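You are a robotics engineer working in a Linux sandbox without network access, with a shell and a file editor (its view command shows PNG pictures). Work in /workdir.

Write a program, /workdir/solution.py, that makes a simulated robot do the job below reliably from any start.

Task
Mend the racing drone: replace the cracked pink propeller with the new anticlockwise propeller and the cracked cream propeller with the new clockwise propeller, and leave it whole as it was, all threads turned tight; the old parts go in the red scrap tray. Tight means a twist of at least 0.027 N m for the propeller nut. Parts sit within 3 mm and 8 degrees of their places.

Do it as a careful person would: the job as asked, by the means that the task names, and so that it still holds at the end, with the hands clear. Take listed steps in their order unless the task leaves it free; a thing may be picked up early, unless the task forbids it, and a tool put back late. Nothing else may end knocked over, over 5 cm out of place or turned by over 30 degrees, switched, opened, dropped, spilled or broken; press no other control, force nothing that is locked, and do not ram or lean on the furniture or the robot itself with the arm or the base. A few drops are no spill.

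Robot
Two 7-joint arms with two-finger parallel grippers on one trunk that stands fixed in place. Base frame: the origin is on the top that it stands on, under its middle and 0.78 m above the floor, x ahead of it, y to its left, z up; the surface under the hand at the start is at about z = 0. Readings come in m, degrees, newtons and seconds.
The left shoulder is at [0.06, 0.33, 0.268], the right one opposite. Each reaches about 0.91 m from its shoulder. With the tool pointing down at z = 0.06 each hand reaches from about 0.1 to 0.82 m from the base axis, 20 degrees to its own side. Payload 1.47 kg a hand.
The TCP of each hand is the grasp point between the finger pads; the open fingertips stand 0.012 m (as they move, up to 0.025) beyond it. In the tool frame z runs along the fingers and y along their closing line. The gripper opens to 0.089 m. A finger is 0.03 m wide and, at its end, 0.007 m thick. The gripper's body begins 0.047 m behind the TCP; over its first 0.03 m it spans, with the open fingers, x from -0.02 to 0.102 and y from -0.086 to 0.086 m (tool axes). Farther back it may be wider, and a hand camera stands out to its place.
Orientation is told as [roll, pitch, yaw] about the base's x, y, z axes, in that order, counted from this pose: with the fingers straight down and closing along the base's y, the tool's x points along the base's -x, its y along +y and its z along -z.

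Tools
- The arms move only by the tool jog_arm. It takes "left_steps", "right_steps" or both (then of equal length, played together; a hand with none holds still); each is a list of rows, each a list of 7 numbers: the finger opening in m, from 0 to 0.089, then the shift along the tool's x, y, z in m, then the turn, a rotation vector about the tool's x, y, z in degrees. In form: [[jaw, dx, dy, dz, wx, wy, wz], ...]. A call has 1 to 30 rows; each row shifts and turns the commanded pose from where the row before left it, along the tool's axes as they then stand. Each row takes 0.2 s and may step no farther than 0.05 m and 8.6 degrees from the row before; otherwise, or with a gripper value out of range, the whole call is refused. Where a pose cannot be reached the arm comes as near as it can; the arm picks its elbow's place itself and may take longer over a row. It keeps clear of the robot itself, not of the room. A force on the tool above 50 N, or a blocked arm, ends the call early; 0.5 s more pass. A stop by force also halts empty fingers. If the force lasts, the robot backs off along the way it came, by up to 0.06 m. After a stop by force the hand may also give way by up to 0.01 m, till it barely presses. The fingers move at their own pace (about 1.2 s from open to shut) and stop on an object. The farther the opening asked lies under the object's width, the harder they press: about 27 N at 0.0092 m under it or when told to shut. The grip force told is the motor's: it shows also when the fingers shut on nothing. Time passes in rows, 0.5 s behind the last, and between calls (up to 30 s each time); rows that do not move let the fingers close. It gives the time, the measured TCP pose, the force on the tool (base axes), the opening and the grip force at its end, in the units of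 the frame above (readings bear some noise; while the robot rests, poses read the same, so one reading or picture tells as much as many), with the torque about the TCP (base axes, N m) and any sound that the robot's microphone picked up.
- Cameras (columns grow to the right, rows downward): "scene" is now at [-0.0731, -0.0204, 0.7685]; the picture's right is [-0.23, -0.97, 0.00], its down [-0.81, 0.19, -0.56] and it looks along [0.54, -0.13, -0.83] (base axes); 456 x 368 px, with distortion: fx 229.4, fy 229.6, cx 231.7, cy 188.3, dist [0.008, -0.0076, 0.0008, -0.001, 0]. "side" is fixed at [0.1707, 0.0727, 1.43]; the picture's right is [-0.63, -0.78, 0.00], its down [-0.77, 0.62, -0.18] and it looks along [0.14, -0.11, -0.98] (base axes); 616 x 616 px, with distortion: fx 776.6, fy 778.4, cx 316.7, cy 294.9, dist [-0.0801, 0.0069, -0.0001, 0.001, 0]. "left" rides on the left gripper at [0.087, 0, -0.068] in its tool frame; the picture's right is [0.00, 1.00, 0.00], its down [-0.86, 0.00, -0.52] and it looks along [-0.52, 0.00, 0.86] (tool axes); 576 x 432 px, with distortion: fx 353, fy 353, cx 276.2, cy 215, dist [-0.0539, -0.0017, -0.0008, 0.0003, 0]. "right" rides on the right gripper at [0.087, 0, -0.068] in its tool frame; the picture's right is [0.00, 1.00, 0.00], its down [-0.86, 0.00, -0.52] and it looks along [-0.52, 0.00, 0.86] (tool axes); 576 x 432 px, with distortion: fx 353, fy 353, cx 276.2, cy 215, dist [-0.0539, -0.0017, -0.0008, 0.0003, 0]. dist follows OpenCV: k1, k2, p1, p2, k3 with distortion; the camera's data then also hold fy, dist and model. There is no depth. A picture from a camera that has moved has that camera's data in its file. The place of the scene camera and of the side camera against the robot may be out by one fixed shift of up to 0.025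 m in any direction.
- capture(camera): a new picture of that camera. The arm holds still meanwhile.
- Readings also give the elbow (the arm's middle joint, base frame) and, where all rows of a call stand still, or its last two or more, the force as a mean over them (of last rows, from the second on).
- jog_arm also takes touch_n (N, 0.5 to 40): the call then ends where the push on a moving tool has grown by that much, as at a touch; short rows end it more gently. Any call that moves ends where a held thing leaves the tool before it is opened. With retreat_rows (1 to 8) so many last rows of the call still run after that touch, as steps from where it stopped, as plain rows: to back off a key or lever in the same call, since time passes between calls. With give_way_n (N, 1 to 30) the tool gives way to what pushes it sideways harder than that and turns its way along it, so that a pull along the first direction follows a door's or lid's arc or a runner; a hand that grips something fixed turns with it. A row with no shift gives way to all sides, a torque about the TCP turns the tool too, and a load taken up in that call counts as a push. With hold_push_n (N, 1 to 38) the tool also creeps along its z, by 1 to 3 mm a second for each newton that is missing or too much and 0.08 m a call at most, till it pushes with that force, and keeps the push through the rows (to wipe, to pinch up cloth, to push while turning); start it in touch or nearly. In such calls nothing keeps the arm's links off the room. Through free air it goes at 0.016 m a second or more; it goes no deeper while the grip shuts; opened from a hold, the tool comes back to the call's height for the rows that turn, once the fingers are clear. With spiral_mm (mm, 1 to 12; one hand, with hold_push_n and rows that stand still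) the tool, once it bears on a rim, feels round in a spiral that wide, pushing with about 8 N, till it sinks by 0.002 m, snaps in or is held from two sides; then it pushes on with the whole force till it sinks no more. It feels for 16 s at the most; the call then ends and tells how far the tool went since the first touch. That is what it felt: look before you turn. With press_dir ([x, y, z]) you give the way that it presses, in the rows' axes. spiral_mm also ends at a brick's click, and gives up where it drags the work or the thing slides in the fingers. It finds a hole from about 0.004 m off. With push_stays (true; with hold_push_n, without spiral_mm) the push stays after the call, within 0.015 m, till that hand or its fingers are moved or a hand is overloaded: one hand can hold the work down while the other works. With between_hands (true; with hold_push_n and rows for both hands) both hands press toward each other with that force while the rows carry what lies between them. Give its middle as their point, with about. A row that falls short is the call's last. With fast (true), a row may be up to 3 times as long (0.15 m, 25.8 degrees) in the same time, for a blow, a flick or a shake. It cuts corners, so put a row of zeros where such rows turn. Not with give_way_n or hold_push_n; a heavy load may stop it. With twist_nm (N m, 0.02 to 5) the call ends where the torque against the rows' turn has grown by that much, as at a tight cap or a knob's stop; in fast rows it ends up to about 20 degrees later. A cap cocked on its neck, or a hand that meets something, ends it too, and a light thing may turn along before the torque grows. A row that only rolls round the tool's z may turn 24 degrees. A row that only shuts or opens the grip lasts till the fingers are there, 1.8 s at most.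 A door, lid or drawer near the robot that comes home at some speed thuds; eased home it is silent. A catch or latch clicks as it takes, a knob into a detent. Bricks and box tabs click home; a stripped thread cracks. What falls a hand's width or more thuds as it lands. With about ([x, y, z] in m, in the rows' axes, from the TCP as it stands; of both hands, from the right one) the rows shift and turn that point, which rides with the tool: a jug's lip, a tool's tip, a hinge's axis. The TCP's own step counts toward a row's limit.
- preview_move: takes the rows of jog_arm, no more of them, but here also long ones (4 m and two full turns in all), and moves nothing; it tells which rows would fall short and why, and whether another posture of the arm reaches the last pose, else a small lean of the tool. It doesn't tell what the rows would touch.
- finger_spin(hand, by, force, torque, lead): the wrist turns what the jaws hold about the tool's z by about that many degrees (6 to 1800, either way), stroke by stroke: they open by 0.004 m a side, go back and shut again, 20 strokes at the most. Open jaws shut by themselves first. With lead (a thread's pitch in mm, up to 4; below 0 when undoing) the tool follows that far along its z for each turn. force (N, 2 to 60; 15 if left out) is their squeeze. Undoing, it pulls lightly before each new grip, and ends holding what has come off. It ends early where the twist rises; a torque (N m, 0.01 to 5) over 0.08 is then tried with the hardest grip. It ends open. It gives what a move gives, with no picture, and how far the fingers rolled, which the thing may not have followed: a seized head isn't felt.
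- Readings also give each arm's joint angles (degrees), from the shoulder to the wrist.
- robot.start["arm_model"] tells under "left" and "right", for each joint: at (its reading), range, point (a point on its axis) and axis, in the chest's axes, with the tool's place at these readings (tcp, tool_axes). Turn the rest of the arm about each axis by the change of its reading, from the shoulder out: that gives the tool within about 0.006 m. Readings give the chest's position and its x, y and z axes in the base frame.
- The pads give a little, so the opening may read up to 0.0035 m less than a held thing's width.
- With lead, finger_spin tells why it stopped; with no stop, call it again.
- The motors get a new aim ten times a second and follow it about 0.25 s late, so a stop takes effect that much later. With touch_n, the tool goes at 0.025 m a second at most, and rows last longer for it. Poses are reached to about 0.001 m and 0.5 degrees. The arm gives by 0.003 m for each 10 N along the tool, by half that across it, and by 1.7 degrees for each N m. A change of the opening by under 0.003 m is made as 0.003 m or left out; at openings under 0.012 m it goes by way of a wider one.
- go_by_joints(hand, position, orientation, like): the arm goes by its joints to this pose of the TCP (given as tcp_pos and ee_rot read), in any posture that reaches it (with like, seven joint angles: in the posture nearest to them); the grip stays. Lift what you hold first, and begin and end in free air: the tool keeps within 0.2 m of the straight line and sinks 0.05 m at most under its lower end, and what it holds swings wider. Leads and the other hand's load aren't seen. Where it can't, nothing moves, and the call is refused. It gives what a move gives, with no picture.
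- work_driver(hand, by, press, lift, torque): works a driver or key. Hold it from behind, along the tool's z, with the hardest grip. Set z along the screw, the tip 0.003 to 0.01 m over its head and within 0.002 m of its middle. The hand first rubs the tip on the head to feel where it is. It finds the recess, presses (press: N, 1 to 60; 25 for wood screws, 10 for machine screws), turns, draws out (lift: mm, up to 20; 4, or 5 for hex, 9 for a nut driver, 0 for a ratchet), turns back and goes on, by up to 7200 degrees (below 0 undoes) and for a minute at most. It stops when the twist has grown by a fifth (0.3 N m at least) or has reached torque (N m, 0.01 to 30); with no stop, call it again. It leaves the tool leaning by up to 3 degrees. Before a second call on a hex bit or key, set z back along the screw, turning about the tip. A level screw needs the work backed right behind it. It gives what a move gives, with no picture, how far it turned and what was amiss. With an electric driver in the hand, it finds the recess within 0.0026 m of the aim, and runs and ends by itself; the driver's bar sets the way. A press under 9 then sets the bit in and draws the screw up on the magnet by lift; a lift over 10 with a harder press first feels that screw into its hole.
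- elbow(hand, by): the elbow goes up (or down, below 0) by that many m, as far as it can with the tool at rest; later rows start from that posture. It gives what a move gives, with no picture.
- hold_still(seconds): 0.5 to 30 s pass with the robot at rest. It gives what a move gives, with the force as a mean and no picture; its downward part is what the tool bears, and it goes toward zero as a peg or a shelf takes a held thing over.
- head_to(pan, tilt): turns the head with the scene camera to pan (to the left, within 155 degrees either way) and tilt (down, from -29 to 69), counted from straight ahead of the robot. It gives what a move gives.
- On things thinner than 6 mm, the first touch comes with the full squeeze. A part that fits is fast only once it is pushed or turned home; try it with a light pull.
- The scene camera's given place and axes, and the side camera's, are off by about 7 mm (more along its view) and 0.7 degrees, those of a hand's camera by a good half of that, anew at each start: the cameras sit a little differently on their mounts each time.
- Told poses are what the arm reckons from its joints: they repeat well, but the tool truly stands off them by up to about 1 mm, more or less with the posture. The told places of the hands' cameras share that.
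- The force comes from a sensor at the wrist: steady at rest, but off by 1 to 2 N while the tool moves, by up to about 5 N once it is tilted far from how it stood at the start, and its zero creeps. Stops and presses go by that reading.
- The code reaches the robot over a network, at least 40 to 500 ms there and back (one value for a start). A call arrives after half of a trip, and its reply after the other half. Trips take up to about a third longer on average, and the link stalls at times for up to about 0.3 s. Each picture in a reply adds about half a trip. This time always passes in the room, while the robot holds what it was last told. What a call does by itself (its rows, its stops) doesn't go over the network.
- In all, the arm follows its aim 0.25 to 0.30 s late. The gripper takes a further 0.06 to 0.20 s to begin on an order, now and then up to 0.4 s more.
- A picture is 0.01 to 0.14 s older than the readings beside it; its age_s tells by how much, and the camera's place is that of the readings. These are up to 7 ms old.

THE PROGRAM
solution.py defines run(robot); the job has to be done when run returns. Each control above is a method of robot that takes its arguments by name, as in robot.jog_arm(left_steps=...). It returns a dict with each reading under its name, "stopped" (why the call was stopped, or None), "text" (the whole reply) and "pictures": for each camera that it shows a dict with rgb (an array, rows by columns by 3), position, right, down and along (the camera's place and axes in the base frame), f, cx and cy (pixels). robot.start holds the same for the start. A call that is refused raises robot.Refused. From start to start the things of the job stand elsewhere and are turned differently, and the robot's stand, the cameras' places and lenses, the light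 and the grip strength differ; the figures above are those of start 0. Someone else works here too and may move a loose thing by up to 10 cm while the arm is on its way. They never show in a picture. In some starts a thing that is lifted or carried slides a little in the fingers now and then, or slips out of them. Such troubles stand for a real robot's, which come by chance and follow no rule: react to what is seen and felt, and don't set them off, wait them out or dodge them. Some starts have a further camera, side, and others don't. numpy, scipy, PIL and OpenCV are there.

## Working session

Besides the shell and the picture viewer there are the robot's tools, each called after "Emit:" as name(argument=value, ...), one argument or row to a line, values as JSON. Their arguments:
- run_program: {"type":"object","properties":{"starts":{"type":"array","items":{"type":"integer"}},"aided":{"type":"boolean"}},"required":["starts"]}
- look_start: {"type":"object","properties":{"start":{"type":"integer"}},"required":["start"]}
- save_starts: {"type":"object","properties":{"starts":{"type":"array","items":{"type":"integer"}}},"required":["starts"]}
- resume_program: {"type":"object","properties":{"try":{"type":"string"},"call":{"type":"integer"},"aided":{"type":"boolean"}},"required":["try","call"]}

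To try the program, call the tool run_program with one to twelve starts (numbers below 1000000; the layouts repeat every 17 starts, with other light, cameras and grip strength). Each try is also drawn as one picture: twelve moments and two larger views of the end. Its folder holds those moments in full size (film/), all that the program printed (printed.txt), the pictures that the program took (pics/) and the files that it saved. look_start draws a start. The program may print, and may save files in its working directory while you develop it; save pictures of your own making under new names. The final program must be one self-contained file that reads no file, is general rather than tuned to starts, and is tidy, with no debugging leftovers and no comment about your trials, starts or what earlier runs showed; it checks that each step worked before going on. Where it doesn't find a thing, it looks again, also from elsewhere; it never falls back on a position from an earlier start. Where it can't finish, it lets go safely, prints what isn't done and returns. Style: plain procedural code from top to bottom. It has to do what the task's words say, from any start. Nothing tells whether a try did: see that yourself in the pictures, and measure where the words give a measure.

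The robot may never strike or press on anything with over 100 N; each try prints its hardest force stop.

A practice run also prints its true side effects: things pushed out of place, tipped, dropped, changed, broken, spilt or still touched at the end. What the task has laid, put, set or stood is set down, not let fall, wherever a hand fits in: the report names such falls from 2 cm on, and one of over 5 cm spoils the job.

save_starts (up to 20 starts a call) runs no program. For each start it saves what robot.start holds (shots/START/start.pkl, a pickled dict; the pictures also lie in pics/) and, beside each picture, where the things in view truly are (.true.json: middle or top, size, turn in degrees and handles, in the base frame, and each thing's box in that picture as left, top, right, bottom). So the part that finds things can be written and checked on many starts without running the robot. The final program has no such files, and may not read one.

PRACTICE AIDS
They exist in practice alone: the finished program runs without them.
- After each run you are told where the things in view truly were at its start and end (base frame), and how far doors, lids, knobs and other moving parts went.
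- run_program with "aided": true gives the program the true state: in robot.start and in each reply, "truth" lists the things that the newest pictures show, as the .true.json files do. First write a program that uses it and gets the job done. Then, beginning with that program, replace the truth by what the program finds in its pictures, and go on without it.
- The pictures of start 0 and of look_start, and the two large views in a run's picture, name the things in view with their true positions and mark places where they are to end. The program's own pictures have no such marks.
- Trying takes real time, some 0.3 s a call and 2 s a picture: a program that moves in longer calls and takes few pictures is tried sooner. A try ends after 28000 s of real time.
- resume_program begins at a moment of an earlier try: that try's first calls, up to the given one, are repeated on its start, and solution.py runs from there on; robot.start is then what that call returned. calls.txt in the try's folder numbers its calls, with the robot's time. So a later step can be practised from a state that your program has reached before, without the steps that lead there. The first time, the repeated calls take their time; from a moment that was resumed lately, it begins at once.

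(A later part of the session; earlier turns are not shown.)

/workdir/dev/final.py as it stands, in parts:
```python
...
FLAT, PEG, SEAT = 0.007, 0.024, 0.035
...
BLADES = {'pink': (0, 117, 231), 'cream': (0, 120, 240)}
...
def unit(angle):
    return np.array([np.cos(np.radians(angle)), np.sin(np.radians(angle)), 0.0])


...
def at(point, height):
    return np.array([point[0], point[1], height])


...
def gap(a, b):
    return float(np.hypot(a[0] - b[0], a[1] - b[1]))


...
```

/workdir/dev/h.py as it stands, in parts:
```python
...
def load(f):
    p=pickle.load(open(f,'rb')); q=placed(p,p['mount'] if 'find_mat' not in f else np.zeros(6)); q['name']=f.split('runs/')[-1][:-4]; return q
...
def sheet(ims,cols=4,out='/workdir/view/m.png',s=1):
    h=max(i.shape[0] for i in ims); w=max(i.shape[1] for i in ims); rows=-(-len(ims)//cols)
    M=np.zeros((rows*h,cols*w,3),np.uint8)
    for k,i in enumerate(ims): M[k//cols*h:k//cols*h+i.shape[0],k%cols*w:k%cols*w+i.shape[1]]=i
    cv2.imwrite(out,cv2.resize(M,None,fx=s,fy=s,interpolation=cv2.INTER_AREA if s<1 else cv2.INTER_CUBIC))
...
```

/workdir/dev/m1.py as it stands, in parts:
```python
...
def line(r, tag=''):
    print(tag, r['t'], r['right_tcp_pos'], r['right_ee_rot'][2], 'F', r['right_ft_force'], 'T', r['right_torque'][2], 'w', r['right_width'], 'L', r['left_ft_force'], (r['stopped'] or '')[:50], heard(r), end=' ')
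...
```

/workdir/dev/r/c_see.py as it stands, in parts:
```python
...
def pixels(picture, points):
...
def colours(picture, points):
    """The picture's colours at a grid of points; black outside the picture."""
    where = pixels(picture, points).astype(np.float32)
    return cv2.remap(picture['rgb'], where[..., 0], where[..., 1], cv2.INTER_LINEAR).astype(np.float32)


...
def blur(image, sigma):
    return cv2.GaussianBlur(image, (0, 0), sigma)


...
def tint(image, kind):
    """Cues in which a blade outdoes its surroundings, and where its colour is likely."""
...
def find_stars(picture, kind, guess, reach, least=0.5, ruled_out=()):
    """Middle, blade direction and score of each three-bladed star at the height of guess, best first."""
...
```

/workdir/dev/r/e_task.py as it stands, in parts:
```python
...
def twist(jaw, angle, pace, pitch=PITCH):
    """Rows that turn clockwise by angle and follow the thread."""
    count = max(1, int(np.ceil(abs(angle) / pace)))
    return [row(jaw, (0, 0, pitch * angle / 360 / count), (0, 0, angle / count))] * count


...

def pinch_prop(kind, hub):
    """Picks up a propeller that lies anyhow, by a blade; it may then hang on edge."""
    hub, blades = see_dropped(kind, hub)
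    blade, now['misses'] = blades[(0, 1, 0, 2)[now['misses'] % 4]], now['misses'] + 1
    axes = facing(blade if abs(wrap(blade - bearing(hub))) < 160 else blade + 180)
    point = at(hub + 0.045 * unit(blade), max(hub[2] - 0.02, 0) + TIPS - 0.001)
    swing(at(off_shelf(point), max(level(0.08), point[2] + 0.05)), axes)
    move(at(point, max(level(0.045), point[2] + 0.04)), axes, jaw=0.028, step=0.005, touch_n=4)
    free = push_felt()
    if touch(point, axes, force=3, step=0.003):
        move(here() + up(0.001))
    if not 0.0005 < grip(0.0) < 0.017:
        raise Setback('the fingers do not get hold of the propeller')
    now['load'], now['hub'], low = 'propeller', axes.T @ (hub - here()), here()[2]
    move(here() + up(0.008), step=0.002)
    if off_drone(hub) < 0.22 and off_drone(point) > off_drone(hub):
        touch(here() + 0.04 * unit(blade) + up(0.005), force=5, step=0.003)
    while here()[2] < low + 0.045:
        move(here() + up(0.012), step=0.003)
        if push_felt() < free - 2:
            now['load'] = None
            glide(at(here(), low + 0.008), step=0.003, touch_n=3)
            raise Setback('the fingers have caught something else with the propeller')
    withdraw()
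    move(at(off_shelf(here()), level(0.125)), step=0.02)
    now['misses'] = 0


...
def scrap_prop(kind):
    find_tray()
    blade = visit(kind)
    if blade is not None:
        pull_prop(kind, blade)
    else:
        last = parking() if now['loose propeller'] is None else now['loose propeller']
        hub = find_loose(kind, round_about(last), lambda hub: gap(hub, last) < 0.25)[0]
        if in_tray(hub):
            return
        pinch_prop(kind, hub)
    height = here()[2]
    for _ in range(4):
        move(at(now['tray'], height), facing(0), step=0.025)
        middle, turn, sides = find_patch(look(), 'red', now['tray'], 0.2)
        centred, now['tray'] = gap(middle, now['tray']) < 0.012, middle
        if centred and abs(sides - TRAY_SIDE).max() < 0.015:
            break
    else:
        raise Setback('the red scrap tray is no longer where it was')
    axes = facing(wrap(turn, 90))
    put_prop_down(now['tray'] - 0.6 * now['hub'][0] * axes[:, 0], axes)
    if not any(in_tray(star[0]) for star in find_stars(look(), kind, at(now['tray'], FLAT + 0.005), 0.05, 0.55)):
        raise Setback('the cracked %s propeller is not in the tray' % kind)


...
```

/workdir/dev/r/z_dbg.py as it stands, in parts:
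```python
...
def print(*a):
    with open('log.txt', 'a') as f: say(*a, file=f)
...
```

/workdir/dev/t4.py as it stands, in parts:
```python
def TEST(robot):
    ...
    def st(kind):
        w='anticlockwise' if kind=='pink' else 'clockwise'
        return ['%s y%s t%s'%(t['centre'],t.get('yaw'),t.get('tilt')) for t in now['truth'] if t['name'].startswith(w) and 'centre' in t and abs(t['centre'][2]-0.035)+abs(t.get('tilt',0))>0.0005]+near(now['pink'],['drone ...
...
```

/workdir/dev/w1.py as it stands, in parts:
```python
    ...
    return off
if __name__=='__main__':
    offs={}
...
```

```bash
cd /workdir; cat > dev/p3.py <<'E'
exec(open('/workdir/dev/h.py').read())
import os
def painted_out(picture, kind, place):
    """The picture without the propeller that sits at this place."""
    rgb = picture['rgb'].copy()
    for hub, blade, _ in find_stars(picture, kind, at(place, SEAT), 0.025, 0.4)[:1]:
        for angle in np.add(BLADES[kind], blade + 122.5 - np.mean(BLADES[kind])):
            corners = [hub + r * unit(angle) + s * unit(angle + 90)
                       for r, s in ((-0.006, 0.007), (0.025, 0.01), (0.068, 0.006), (0.068, -0.006), (0.025, -0.01), (-0.006, -0.007))]
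            cv2.fillConvexPoly(rgb, np.int32(pixels(picture, corners)), (40, 40, 40))
    return dict(picture, rgb=rgb)

def fit_star(pictures, kind, guess):
    """Hub, blades (as vectors) and score of a propeller that lies anyhow, near the first line of sight to guess."""
    layers = [dict(picture, rgb=blur(np.dstack(tint(blur(picture['rgb'].astype(np.float32), 0.7), kind)), 1.5))
              for picture in pictures]

    def spokes(poses):
        spin = poses[:, 5:] + np.radians(BLADES[kind])
        lean = Rotation.from_rotvec(poses[:, 3:] * (1, 1, 0)).as_matrix()
        return np.dstack([np.cos(spin), np.sin(spin), 0 * spin]) @ lean.transpose(0, 2, 1)

    def scores(poses):
        blades, total = spokes(poses)[:, :, None], 0
        points = poses[:, None, None, :3] + np.linspace(0.012, 0.06, 6)[:, None] * blades
        for layer in layers:
            aside = np.cross(blades, layer['eye'] - guess)
            aside *= 0.01 / np.linalg.norm(aside, axis=-1, keepdims=True)
            on, left, right = (colours(layer, (points + k * aside).reshape(len(poses), -1, 3)) for k in (0, 1, -1))
            ridge = (on - np.maximum(left, right))[..., :-1].max(-1)
            total = total + np.tanh(np.clip(ridge, 0, None) * on[..., -1]).mean(1)
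        lowest = poses[:, 2] + 0.062 * blades[:, :, 0, 2].min(1)
        return total / len(layers) + 20 * np.minimum(lowest + 0.002, 0)

    chance, sight = np.random.default_rng(0), pictures[0]['eye'] - guess
    spread = np.array([0.012, 0.012, 0.012, 0.45, 0.45, 2.0])
    poses = np.c_[guess + chance.uniform(-0.02, 0.04, (20000, 1)) * sight / sight[2], np.zeros((20000, 3))]
    poses += spread * chance.normal(size=poses.shape)
    spread[5] = 0.3
    for count in (400, 200, 100, 50, 30, 20, 10, 10):
        best = poses[np.argsort(-scores(poses))[:count]]
        spread *= 0.7
        poses = np.vstack([best, np.tile(best, (15, 1)) + 0.7*spread * chance.normal(size=(15 * count, 6))])
    return best[0, :3], spokes(best)[0], float(scores(best)[0])

def cases():
    for run in sorted(glob.glob('/workdir/runs/04[567]_*')):
        fs=sorted(glob.glob(run+'/*.pkl')); last=None
        for i,f in enumerate(fs[:-2]):
            if 'find_loose' in f and all('see_dropped' in g or 'pinch_prop' in g for g in fs[i+1:i+3]):
                ps=[load(g) for g in fs[i:i+3]]; n=ps[0]['now']
                if 'TESTOUT' in n: kinds=['pink' if np.allclose(n['TESTOUT'][0],n['pink'],atol=0.02) else 'cream']
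                else: kinds=['pink','cream']
                for kind in kinds:
                    w='anticlockwise' if kind=='pink' else 'clockwise'
                    ts=[t for t in ps[1]['truth'] or [] if (t['name'].startswith(w) or t['name'].startswith('cracked '+kind)) and 'centre' in t and (abs(t['centre'][2]-0.036)>0.005 and abs(t['centre'][2]-0.024)>0.0005 or t.get('tilt',0)>4) and gap(t['centre'],ps[1]['eye'])<0.14 and gap(t['centre'],n['tray'])>0.05]
                    if ts and (last is None or gap(ts[0]['centre'],last)>0.012):
                        last=ts[0]['centre']; yield ps,kind,ts[0]
if __name__=='__main__':
    ims=[]
    for ps,kind,t in cases():
        if min(t.get('tilt',0),180-t.get('tilt',0))<14 and len(sys.argv)<2: continue
        n=ps[0]['now']; t0=time.time(); c=np.array(t['centre'])
        ps=[painted_out(p,kind,n[kind]+0.178*unit(n['aft']+90)) for p in ps]
        if 'TESTOUT' in n: ps=[painted_out(p,kind,n[kind]) for p in ps]
        s=[x for x in find_stars(ps[0],kind,at(ps[0]['eye'],PEG),0.22,0.2) if gap(x[0],n['tray'])>0.08]
        k=int(np.argmin([gap(x[0],c) for x in s]))
        hub,bl,sc=fit_star(ps,kind,s[k][0])
        tilt=np.degrees(np.arccos(abs(np.cross(bl[0],bl[1])[2])/np.linalg.norm(np.cross(bl[0],bl[1]))))
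        print(ps[0]['name'][:16],kind[0],'stars',[round(x[2],2) for x in s][:4],k,'fit %.2f d%.0f dz%.0f tilt %.0f/%s  %.1fs'%(sc,1000*gap(hub,c),1000*(hub[2]-c[2]),tilt,t.get('tilt'),time.time()-t0))
        p=ps[1]; im=cv2.resize(p['rgb'][...,::-1],None,fx=1.5,fy=1.5)
        for b in bl: cv2.line(im,*[tuple(np.int32(1.5*pixels(p,hub+r*b))) for r in (0,0.064)],(0,255,0),1)
        u,v=np.int32(1.5*pixels(p,c)); im=cv2.copyMakeBorder(im,130,130,130,130,0)[max(v,0):v+260,max(u,0):u+260].copy(); cv2.putText(im,ps[0]['name'][4:16],(2,12),0,0.4,(0,255,255)); ims.append(im)
    sheet(ims[:30],6)
E
python dev/p3.py
```

```text
045_start9/020_f p stars [0.83, 0.22, 0.2] 0 fit 0.89 d12 dz-1 tilt 26/25  2.8s
046_start119/040 c stars [0.64, 0.32, 0.31, 0.26] 0 fit 0.85 d9 dz9 tilt 30/32  4.0s
046_start120/015 p stars [0.67] 0 fit 0.87 d12 dz1 tilt 33/22  3.9s
046_start120/030 c stars [0.76, 0.38, 0.32, 0.3] 0 fit 0.87 d8 dz7 tilt 32/28  4.1s
046_start122/030 p stars [0.69, 0.22, 0.22] 0 fit 0.82 d12 dz-0 tilt 15/15  4.0s
046_start123/015 p stars [0.87, 0.22, 0.21, 0.2] 0 fit 0.98 d12 dz-1 tilt 21/21  3.9s
046_start123/024 p stars [0.79, 0.23] 0 fit 0.90 d12 dz-1 tilt 18/18  3.9s
046_start126/017 c stars [0.92, 0.36, 0.32, 0.32] 0 fit 1.00 d13 dz-0 tilt 18/18  4.6s
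046_start126/032 p stars [0.68, 0.23, 0.21] 0 fit 0.84 d11 dz1 tilt 20/15  4.5s
046_start126/039 p stars [0.75, 0.25, 0.22, 0.21] 0 fit 0.87 d11 dz3 tilt 23/16  4.3s
046_start127/016 p stars [0.73, 0.21] 0 fit 0.93 d12 dz16 tilt 48/27  4.1s
046_start127/034 c stars [0.67, 0.44, 0.37, 0.32] 0 fit 0.91 d12 dz3 tilt 49/32  4.3s
046_start127/037 c stars [0.48, 0.45, 0.34, 0.33] 0 fit 0.65 d12 dz-1 tilt 23/32  4.4s
046_start134/033 c stars [0.81, 0.33, 0.33, 0.27] 0 fit 0.91 d9 dz1 tilt 15/16  4.2s
047_start119/057 p stars [0.51] 0 fit 0.80 d13 dz8 tilt 42/148  2.8s
047_start120/051 p stars [0.77, 0.24, 0.23, 0.22] 0 fit 0.95 d14 dz6 tilt 31/16  2.7s
047_start121/026 p stars [0.57, 0.23] 0 fit 0.91 d10 dz6 tilt 56/56  2.7s
047_start123/019 p stars [0.76, 0.23, 0.21] 0 fit 0.95 d12 dz0 tilt 31/28  2.7s
047_start123/028 p stars [0.85, 0.24, 0.23] 0 fit 0.90 d13 dz5 tilt 23/18  2.7s
047_start129/028 p stars [0.78, 0.23] 0 fit 0.95 d10 dz1 tilt 24/17  2.6s
047_start129/036 p stars [0.53] 0 fit 0.68 d13 dz2 tilt 34/31  2.7s
047_start16/025_ p stars [0.6, 0.29, 0.24, 0.22] 0 fit 0.96 d12 dz-4 tilt 59/57  2.7s
```

View /workdir/view/m.png

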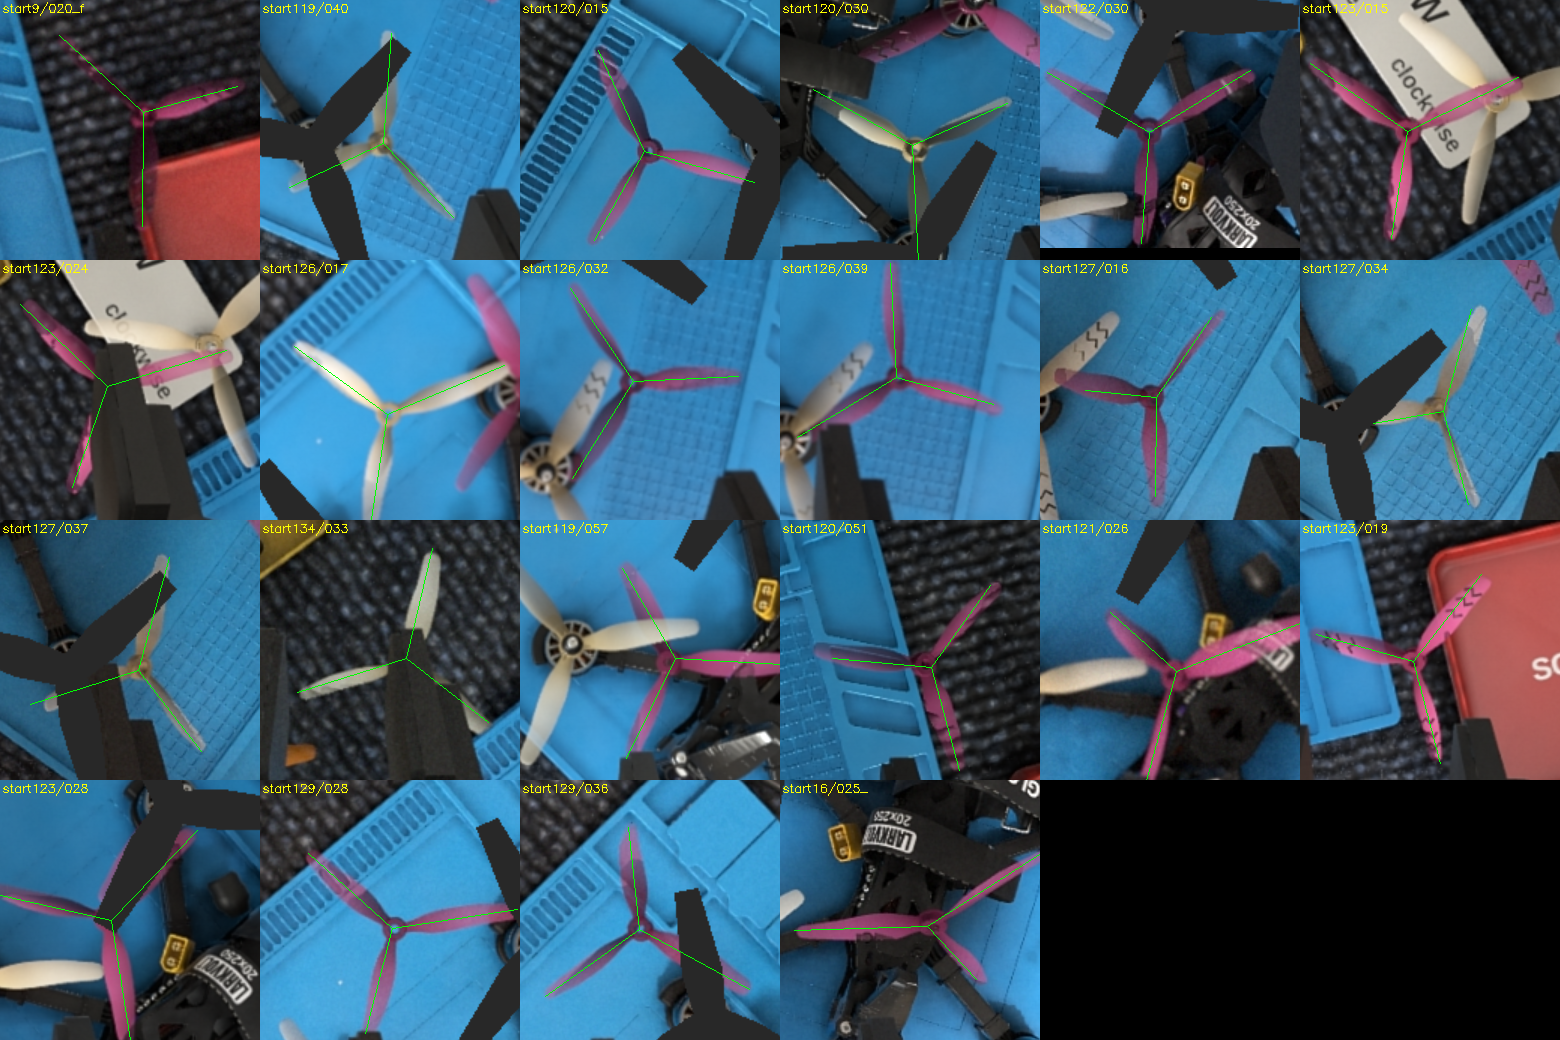

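```bash
cd /workdir && ls dev dev/r && cat dev/build.sh && cat dev/r/a_head.py dev/r/b_motion.py
```

```text
dev:
build.sh
c2.py
c3.py
c4.py
cal.py
common.py
e1.py
e10.py
e11.py
e12.py
e13.py
e14.py
e15.py
e16.py
e17.py
e18.py
e19.py
e2.py
e20.py
e21.py
e22.py
e23.py
e24.py
e26.py
e27.py
e28.py
e3.py
e30.py
e31.py
e4.py
e5.py
e6.py
e7.py
e8.py
e9.py
final.py
h.py
k1.py
k2.py
k3.py
k4.py
k5.py
k6.py
k7.py
lg.sh
lib0.py
m1.py
mk.py
mont.py
offs.pkl
p
p3.py
q
r
r_040
sub.py
sum.sh
t1.py
t2.py
t3.py
t4.py
t6.py
v1.py
v2.py
v3.py
v9.py
w1.py
w2.py
w3.py
w4.py
w5.py
w6.py
w7.py
x1.py
x2.py
x3.py
x4.py
x5.py
x6.py
x7.py
x8.py

dev/r:
a_head.py
b_motion.py
c_see.py
d_find.py
e_task.py
z_dbg.py
#!/bin/bash
cd /workdir; cat dev/r/[a-e]_*.py > dev/final.py; cat dev/final.py "$@" > solution.py; python -c "import ast;ast.parse(open('/workdir/solution.py').read())" && wc -l dev/final.py
"""Replaces the two cracked propellers of the racing drone.

The right hand does the work and its camera does the looking. While a nut is turned, the shut
fingers of the left hand stand between two blades as a post, so that the motor cannot spin.
Lengths are in metres, angles in degrees, places in the base frame.
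"""
import cv2
import numpy as np
from scipy.optimize import least_squares
from scipy.spatial.transform import Rotation

# The robot.
SHOULDER = {'left': np.array([0.06, 0.33, 0.268]), 'right': np.array([0.06, -0.33, 0.268])}
UPRIGHT = np.diag([-1.0, 1.0, -1.0])        # the tool's axes at orientation [0, 0, 0]
LENS = np.array([0.087, 0.0, -0.068])       # the hand camera, in the tool's axes
TIPS = 0.0241                               # the shut fingertips beyond the TCP

# Finger openings.
OPEN, PROP_SHUT, NUT_OPEN, NUT_SHUT = 0.089, 0.072, 0.016, 0.004

# Heights over the bench: the mat, a motor's spoked top, its shaft's end, the tray's rim, and the
# middle of a propeller that lies flat, hangs on its stand or sits on a motor.
MAT, WHEEL, SHAFT, RIM = 0.003, 0.0283, 0.0468, 0.025
FLAT, PEG, SEAT = 0.007, 0.024, 0.035

# The parts' shapes.
WHEELBASE, TRACK = 0.134, 0.178             # from motor to motor, along and across the drone
TRAY_SIDE = 0.16
BLADES = {'pink': (0, 117, 231), 'cream': (0, 120, 240)}
HUB_R, HUB_H = (0.003, 0.006), 0.0055       # radii of bore and rim, and the height that shows
NUT_PARTS = (((0.0053, -0.0032), (0.0053, -0.0026)),                    # flange and body, as
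             ((0.0045, -0.0026), (0.0045, 0.0009), (0.0034, 0.0035)))   # radius over height
PITCH = 0.0008

# Room round each motor, counted from the drone's nose-to-tail line: where the post stands, how
# the left hand points (heading, tilt, roll), its posture and where it comes from, and where a
# blade has to point for the propeller to clear the battery straps as it goes on or off.
ROOM = {
    'pink': dict(post=42, hand=(-115, 57, -72), like=[31, 50, 0, 80, 66, 66, -52],
                 wait=(0.0, 0.16, 0.10), blade=36),
    'cream': dict(post=147, hand=(-55, 55, -73), like=[78, 45, 2, 125, 30, -45, 65],
                  wait=(0.0, 0.10, 0.13), blade=245),
}

now = {}    # the robot, its last reply and what is known of the bench


class Setback(Exception):
    """A step has not worked; it may be begun again."""


# ---------------------------------------------------------------- geometry

def unit(angle):
    return np.array([np.cos(np.radians(angle)), np.sin(np.radians(angle)), 0.0])


def up(height):
    return np.array([0.0, 0.0, height])


def at(point, height):
    return np.array([point[0], point[1], height])


def direction(vector):
    return float(np.degrees(np.arctan2(vector[1], vector[0])))


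def wrap(angle, period=360.0):
    return (angle + period / 2) % period - period / 2


def gap(a, b):
    return float(np.hypot(a[0] - b[0], a[1] - b[1]))


def bearing(point, hand='right'):
    return direction(point - SHOULDER[hand])


def facing(heading, tilt=0.0, roll=0.0):
    """Tool axes: the camera lies toward heading, and the fingers lean that way by tilt."""
    return Rotation.from_euler('ZYZ', [heading + 180, tilt, -roll], degrees=True).as_matrix() @ UPRIGHT


def heading_of(axes):
    return direction(axes[:, 1]) + 90


def crossing(eye, point, other_eye, other_point):
    """Where the lines of sight from two eyes to two points come nearest."""
    sights = np.column_stack([point - eye, other_eye - other_point])
    lengths = np.linalg.lstsq(sights, other_eye - eye, rcond=None)[0]
    return (eye + other_eye + sights @ (lengths * (1, -1))) / 2


# ---------------------------------------------------------------- moves

def order(control, **arguments):
    now['reply'] = getattr(now['robot'], control)(**arguments)
    now['snapped'] = now['snapped'] or 'heard: snap' in now['reply']['text']
    return now['reply']['stopped']


def reading(name, hand='right'):
    return np.array(now['reply'][hand + '_' + name])


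def pose(hand='right'):
    axes = Rotation.from_euler('xyz', reading('ee_rot', hand), degrees=True).as_matrix() @ UPRIGHT
    return reading('tcp_pos', hand), axes


def here():
    return pose()[0]


def aim(hand='right'):
    """The commanded pose, drawn toward the measured one so that no offset builds up."""
    (point, axes), (seen, seen_axes) = now[hand + ' aim'], pose(hand)
    turn = Rotation.from_matrix(axes.T @ seen_axes).as_rotvec()
    return point + 0.4 * (seen - point), axes @ Rotation.from_rotvec(0.4 * turn).as_matrix()


def row(jaw, shift=(0, 0, 0), turn=(0, 0, 0)):
    return [jaw, *shift, *turn]


def jog(rows, hand='right', **options):
    """Plays the rows and follows the commanded pose; tells whether something stopped them."""
    point, axes = aim(hand)
    for first in range(0, len(rows), 30):
        part = np.array(rows[first:first + 30], float)
        now[hand + ' jaw'] = part[-1, 0]
        stopped = order('jog_arm', **{hand + '_steps': part.tolist()}, **options)
        for step in part:
            point, axes = point + axes @ step[1:4], axes @ Rotation.from_rotvec(step[4:], degrees=True).as_matrix()
        astray = stopped or 'hold_push_n' in options or np.linalg.norm(point - pose(hand)[0]) > 0.008
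        now[hand + ' aim'] = pose(hand) if astray else (point, axes)
        if stopped:
            return True
    return False


def grip(jaw):
    jog([row(jaw)])
    return float(reading('width'))


def glide(point, axes=None, hand='right', step=0.04, jaw=None, **options):
    """Moves the TCP along a straight line; tells whether something stopped it."""
    origin, start = aim(hand)
    turn = Rotation.from_matrix(start.T @ (start if axes is None else axes)).as_rotvec(degrees=True)
    count = int(np.ceil(max(np.linalg.norm(point - origin) / step, np.linalg.norm(turn) / 8, 1)))
    rows = []
    for k in range(count):
        frame = start @ Rotation.from_rotvec(turn * k / count, degrees=True).as_matrix()
        rows.append(row(now[hand + ' jaw'] if jaw is None else jaw, frame.T @ (point - origin) / count, turn / count))
    return jog(rows, hand, **options)


def check_load():
    """Notes where the right hand has lost what it carried."""
    if now['load'] and (reading('width') < 1.025 * now['right jaw'] + 0.0005
                        or 'left the tool' in (now['reply']['stopped'] or '')):
        load, now['load'] = now['load'], None
        now['loose ' + load] = at(here(), 0.0)
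        raise Setback('the %s slipped out of the fingers' % load)


def touch(point, axes=None, force=1.5, step=0.001):
    """Moves the right hand gently, up to a touch; tells whether there was one."""
    stopped = glide(point, axes, step=step, touch_n=force)
    check_load()
    return stopped


def wrist_turn(point, axes):
    return wrap(heading_of(axes) - bearing(point))


def halfway(point, axes):
    """The pose midway to this one, turned the way round that the right wrist allows."""
    half = (here() + point) / 2
    return half, facing(bearing(half) + (wrist_turn(*pose()) + wrist_turn(point, axes)) / 2)


def move(point, axes=None, **options):
    """Moves the right hand through free air."""
    if axes is not None and abs(wrist_turn(point, axes) - wrist_turn(*pose())) > 150:
        move(*halfway(point, axes), **options)
    stopped = glide(point, axes, **options)
    check_load()
    if stopped:
        raise Setback('the right hand met something on its way')


def go_by_joints(hand, point, axes, like=None):
    """Goes into a posture, by default with the elbow straight up; tells whether there was a way."""
    if like is None:
        side = 1 if hand == 'right' else -1
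        wrist = bearing(point - 0.24 * axes[:, 2], hand)
        like = [side * wrist, 15, 0, 110, 0, 70, -side * wrap(heading_of(axes) - wrist)]
    turn = Rotation.from_matrix(axes @ UPRIGHT).as_euler('xyz', degrees=True)
    try:
        stopped = order('go_by_joints', hand=hand, position=[float(v) for v in point],
                        orientation=turn.tolist(), like=[float(v) for v in like])
    except now['robot'].Refused:
        return False
    now[hand + ' aim'] = pose(hand) if stopped else (point, axes)
    if stopped:
        raise Setback('the %s arm met something on its way' % hand)
    return True


def swing(point, axes):
    """Moves the empty right hand by its joints, in legs too short to arc out to the shelf."""
    if gap(here(), point) > 0.3:
        swing(*halfway(point, axes))
    if not go_by_joints('right', point, axes):
        move(point, axes)


def push_felt():
    """The upward force on the right tool, at rest."""
    order('hold_still', seconds=0.5)
    return float(reading('ft_force')[2])


def feel_round(radius):
    """Presses lightly on what is held and spirals outward, so that it finds the shaft."""
    axes = pose()[1]
    path = [radius * min(1, 0.35 + s) * (s > 0) * unit(720 * s) for s in np.linspace(0, 1, 31)]
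    jog([row(now['right jaw'], axes.T @ shift) for shift in np.diff(path, axis=0)],
        hold_push_n=2, press_dir=(axes.T @ up(-1)).tolist())
    check_load()
```

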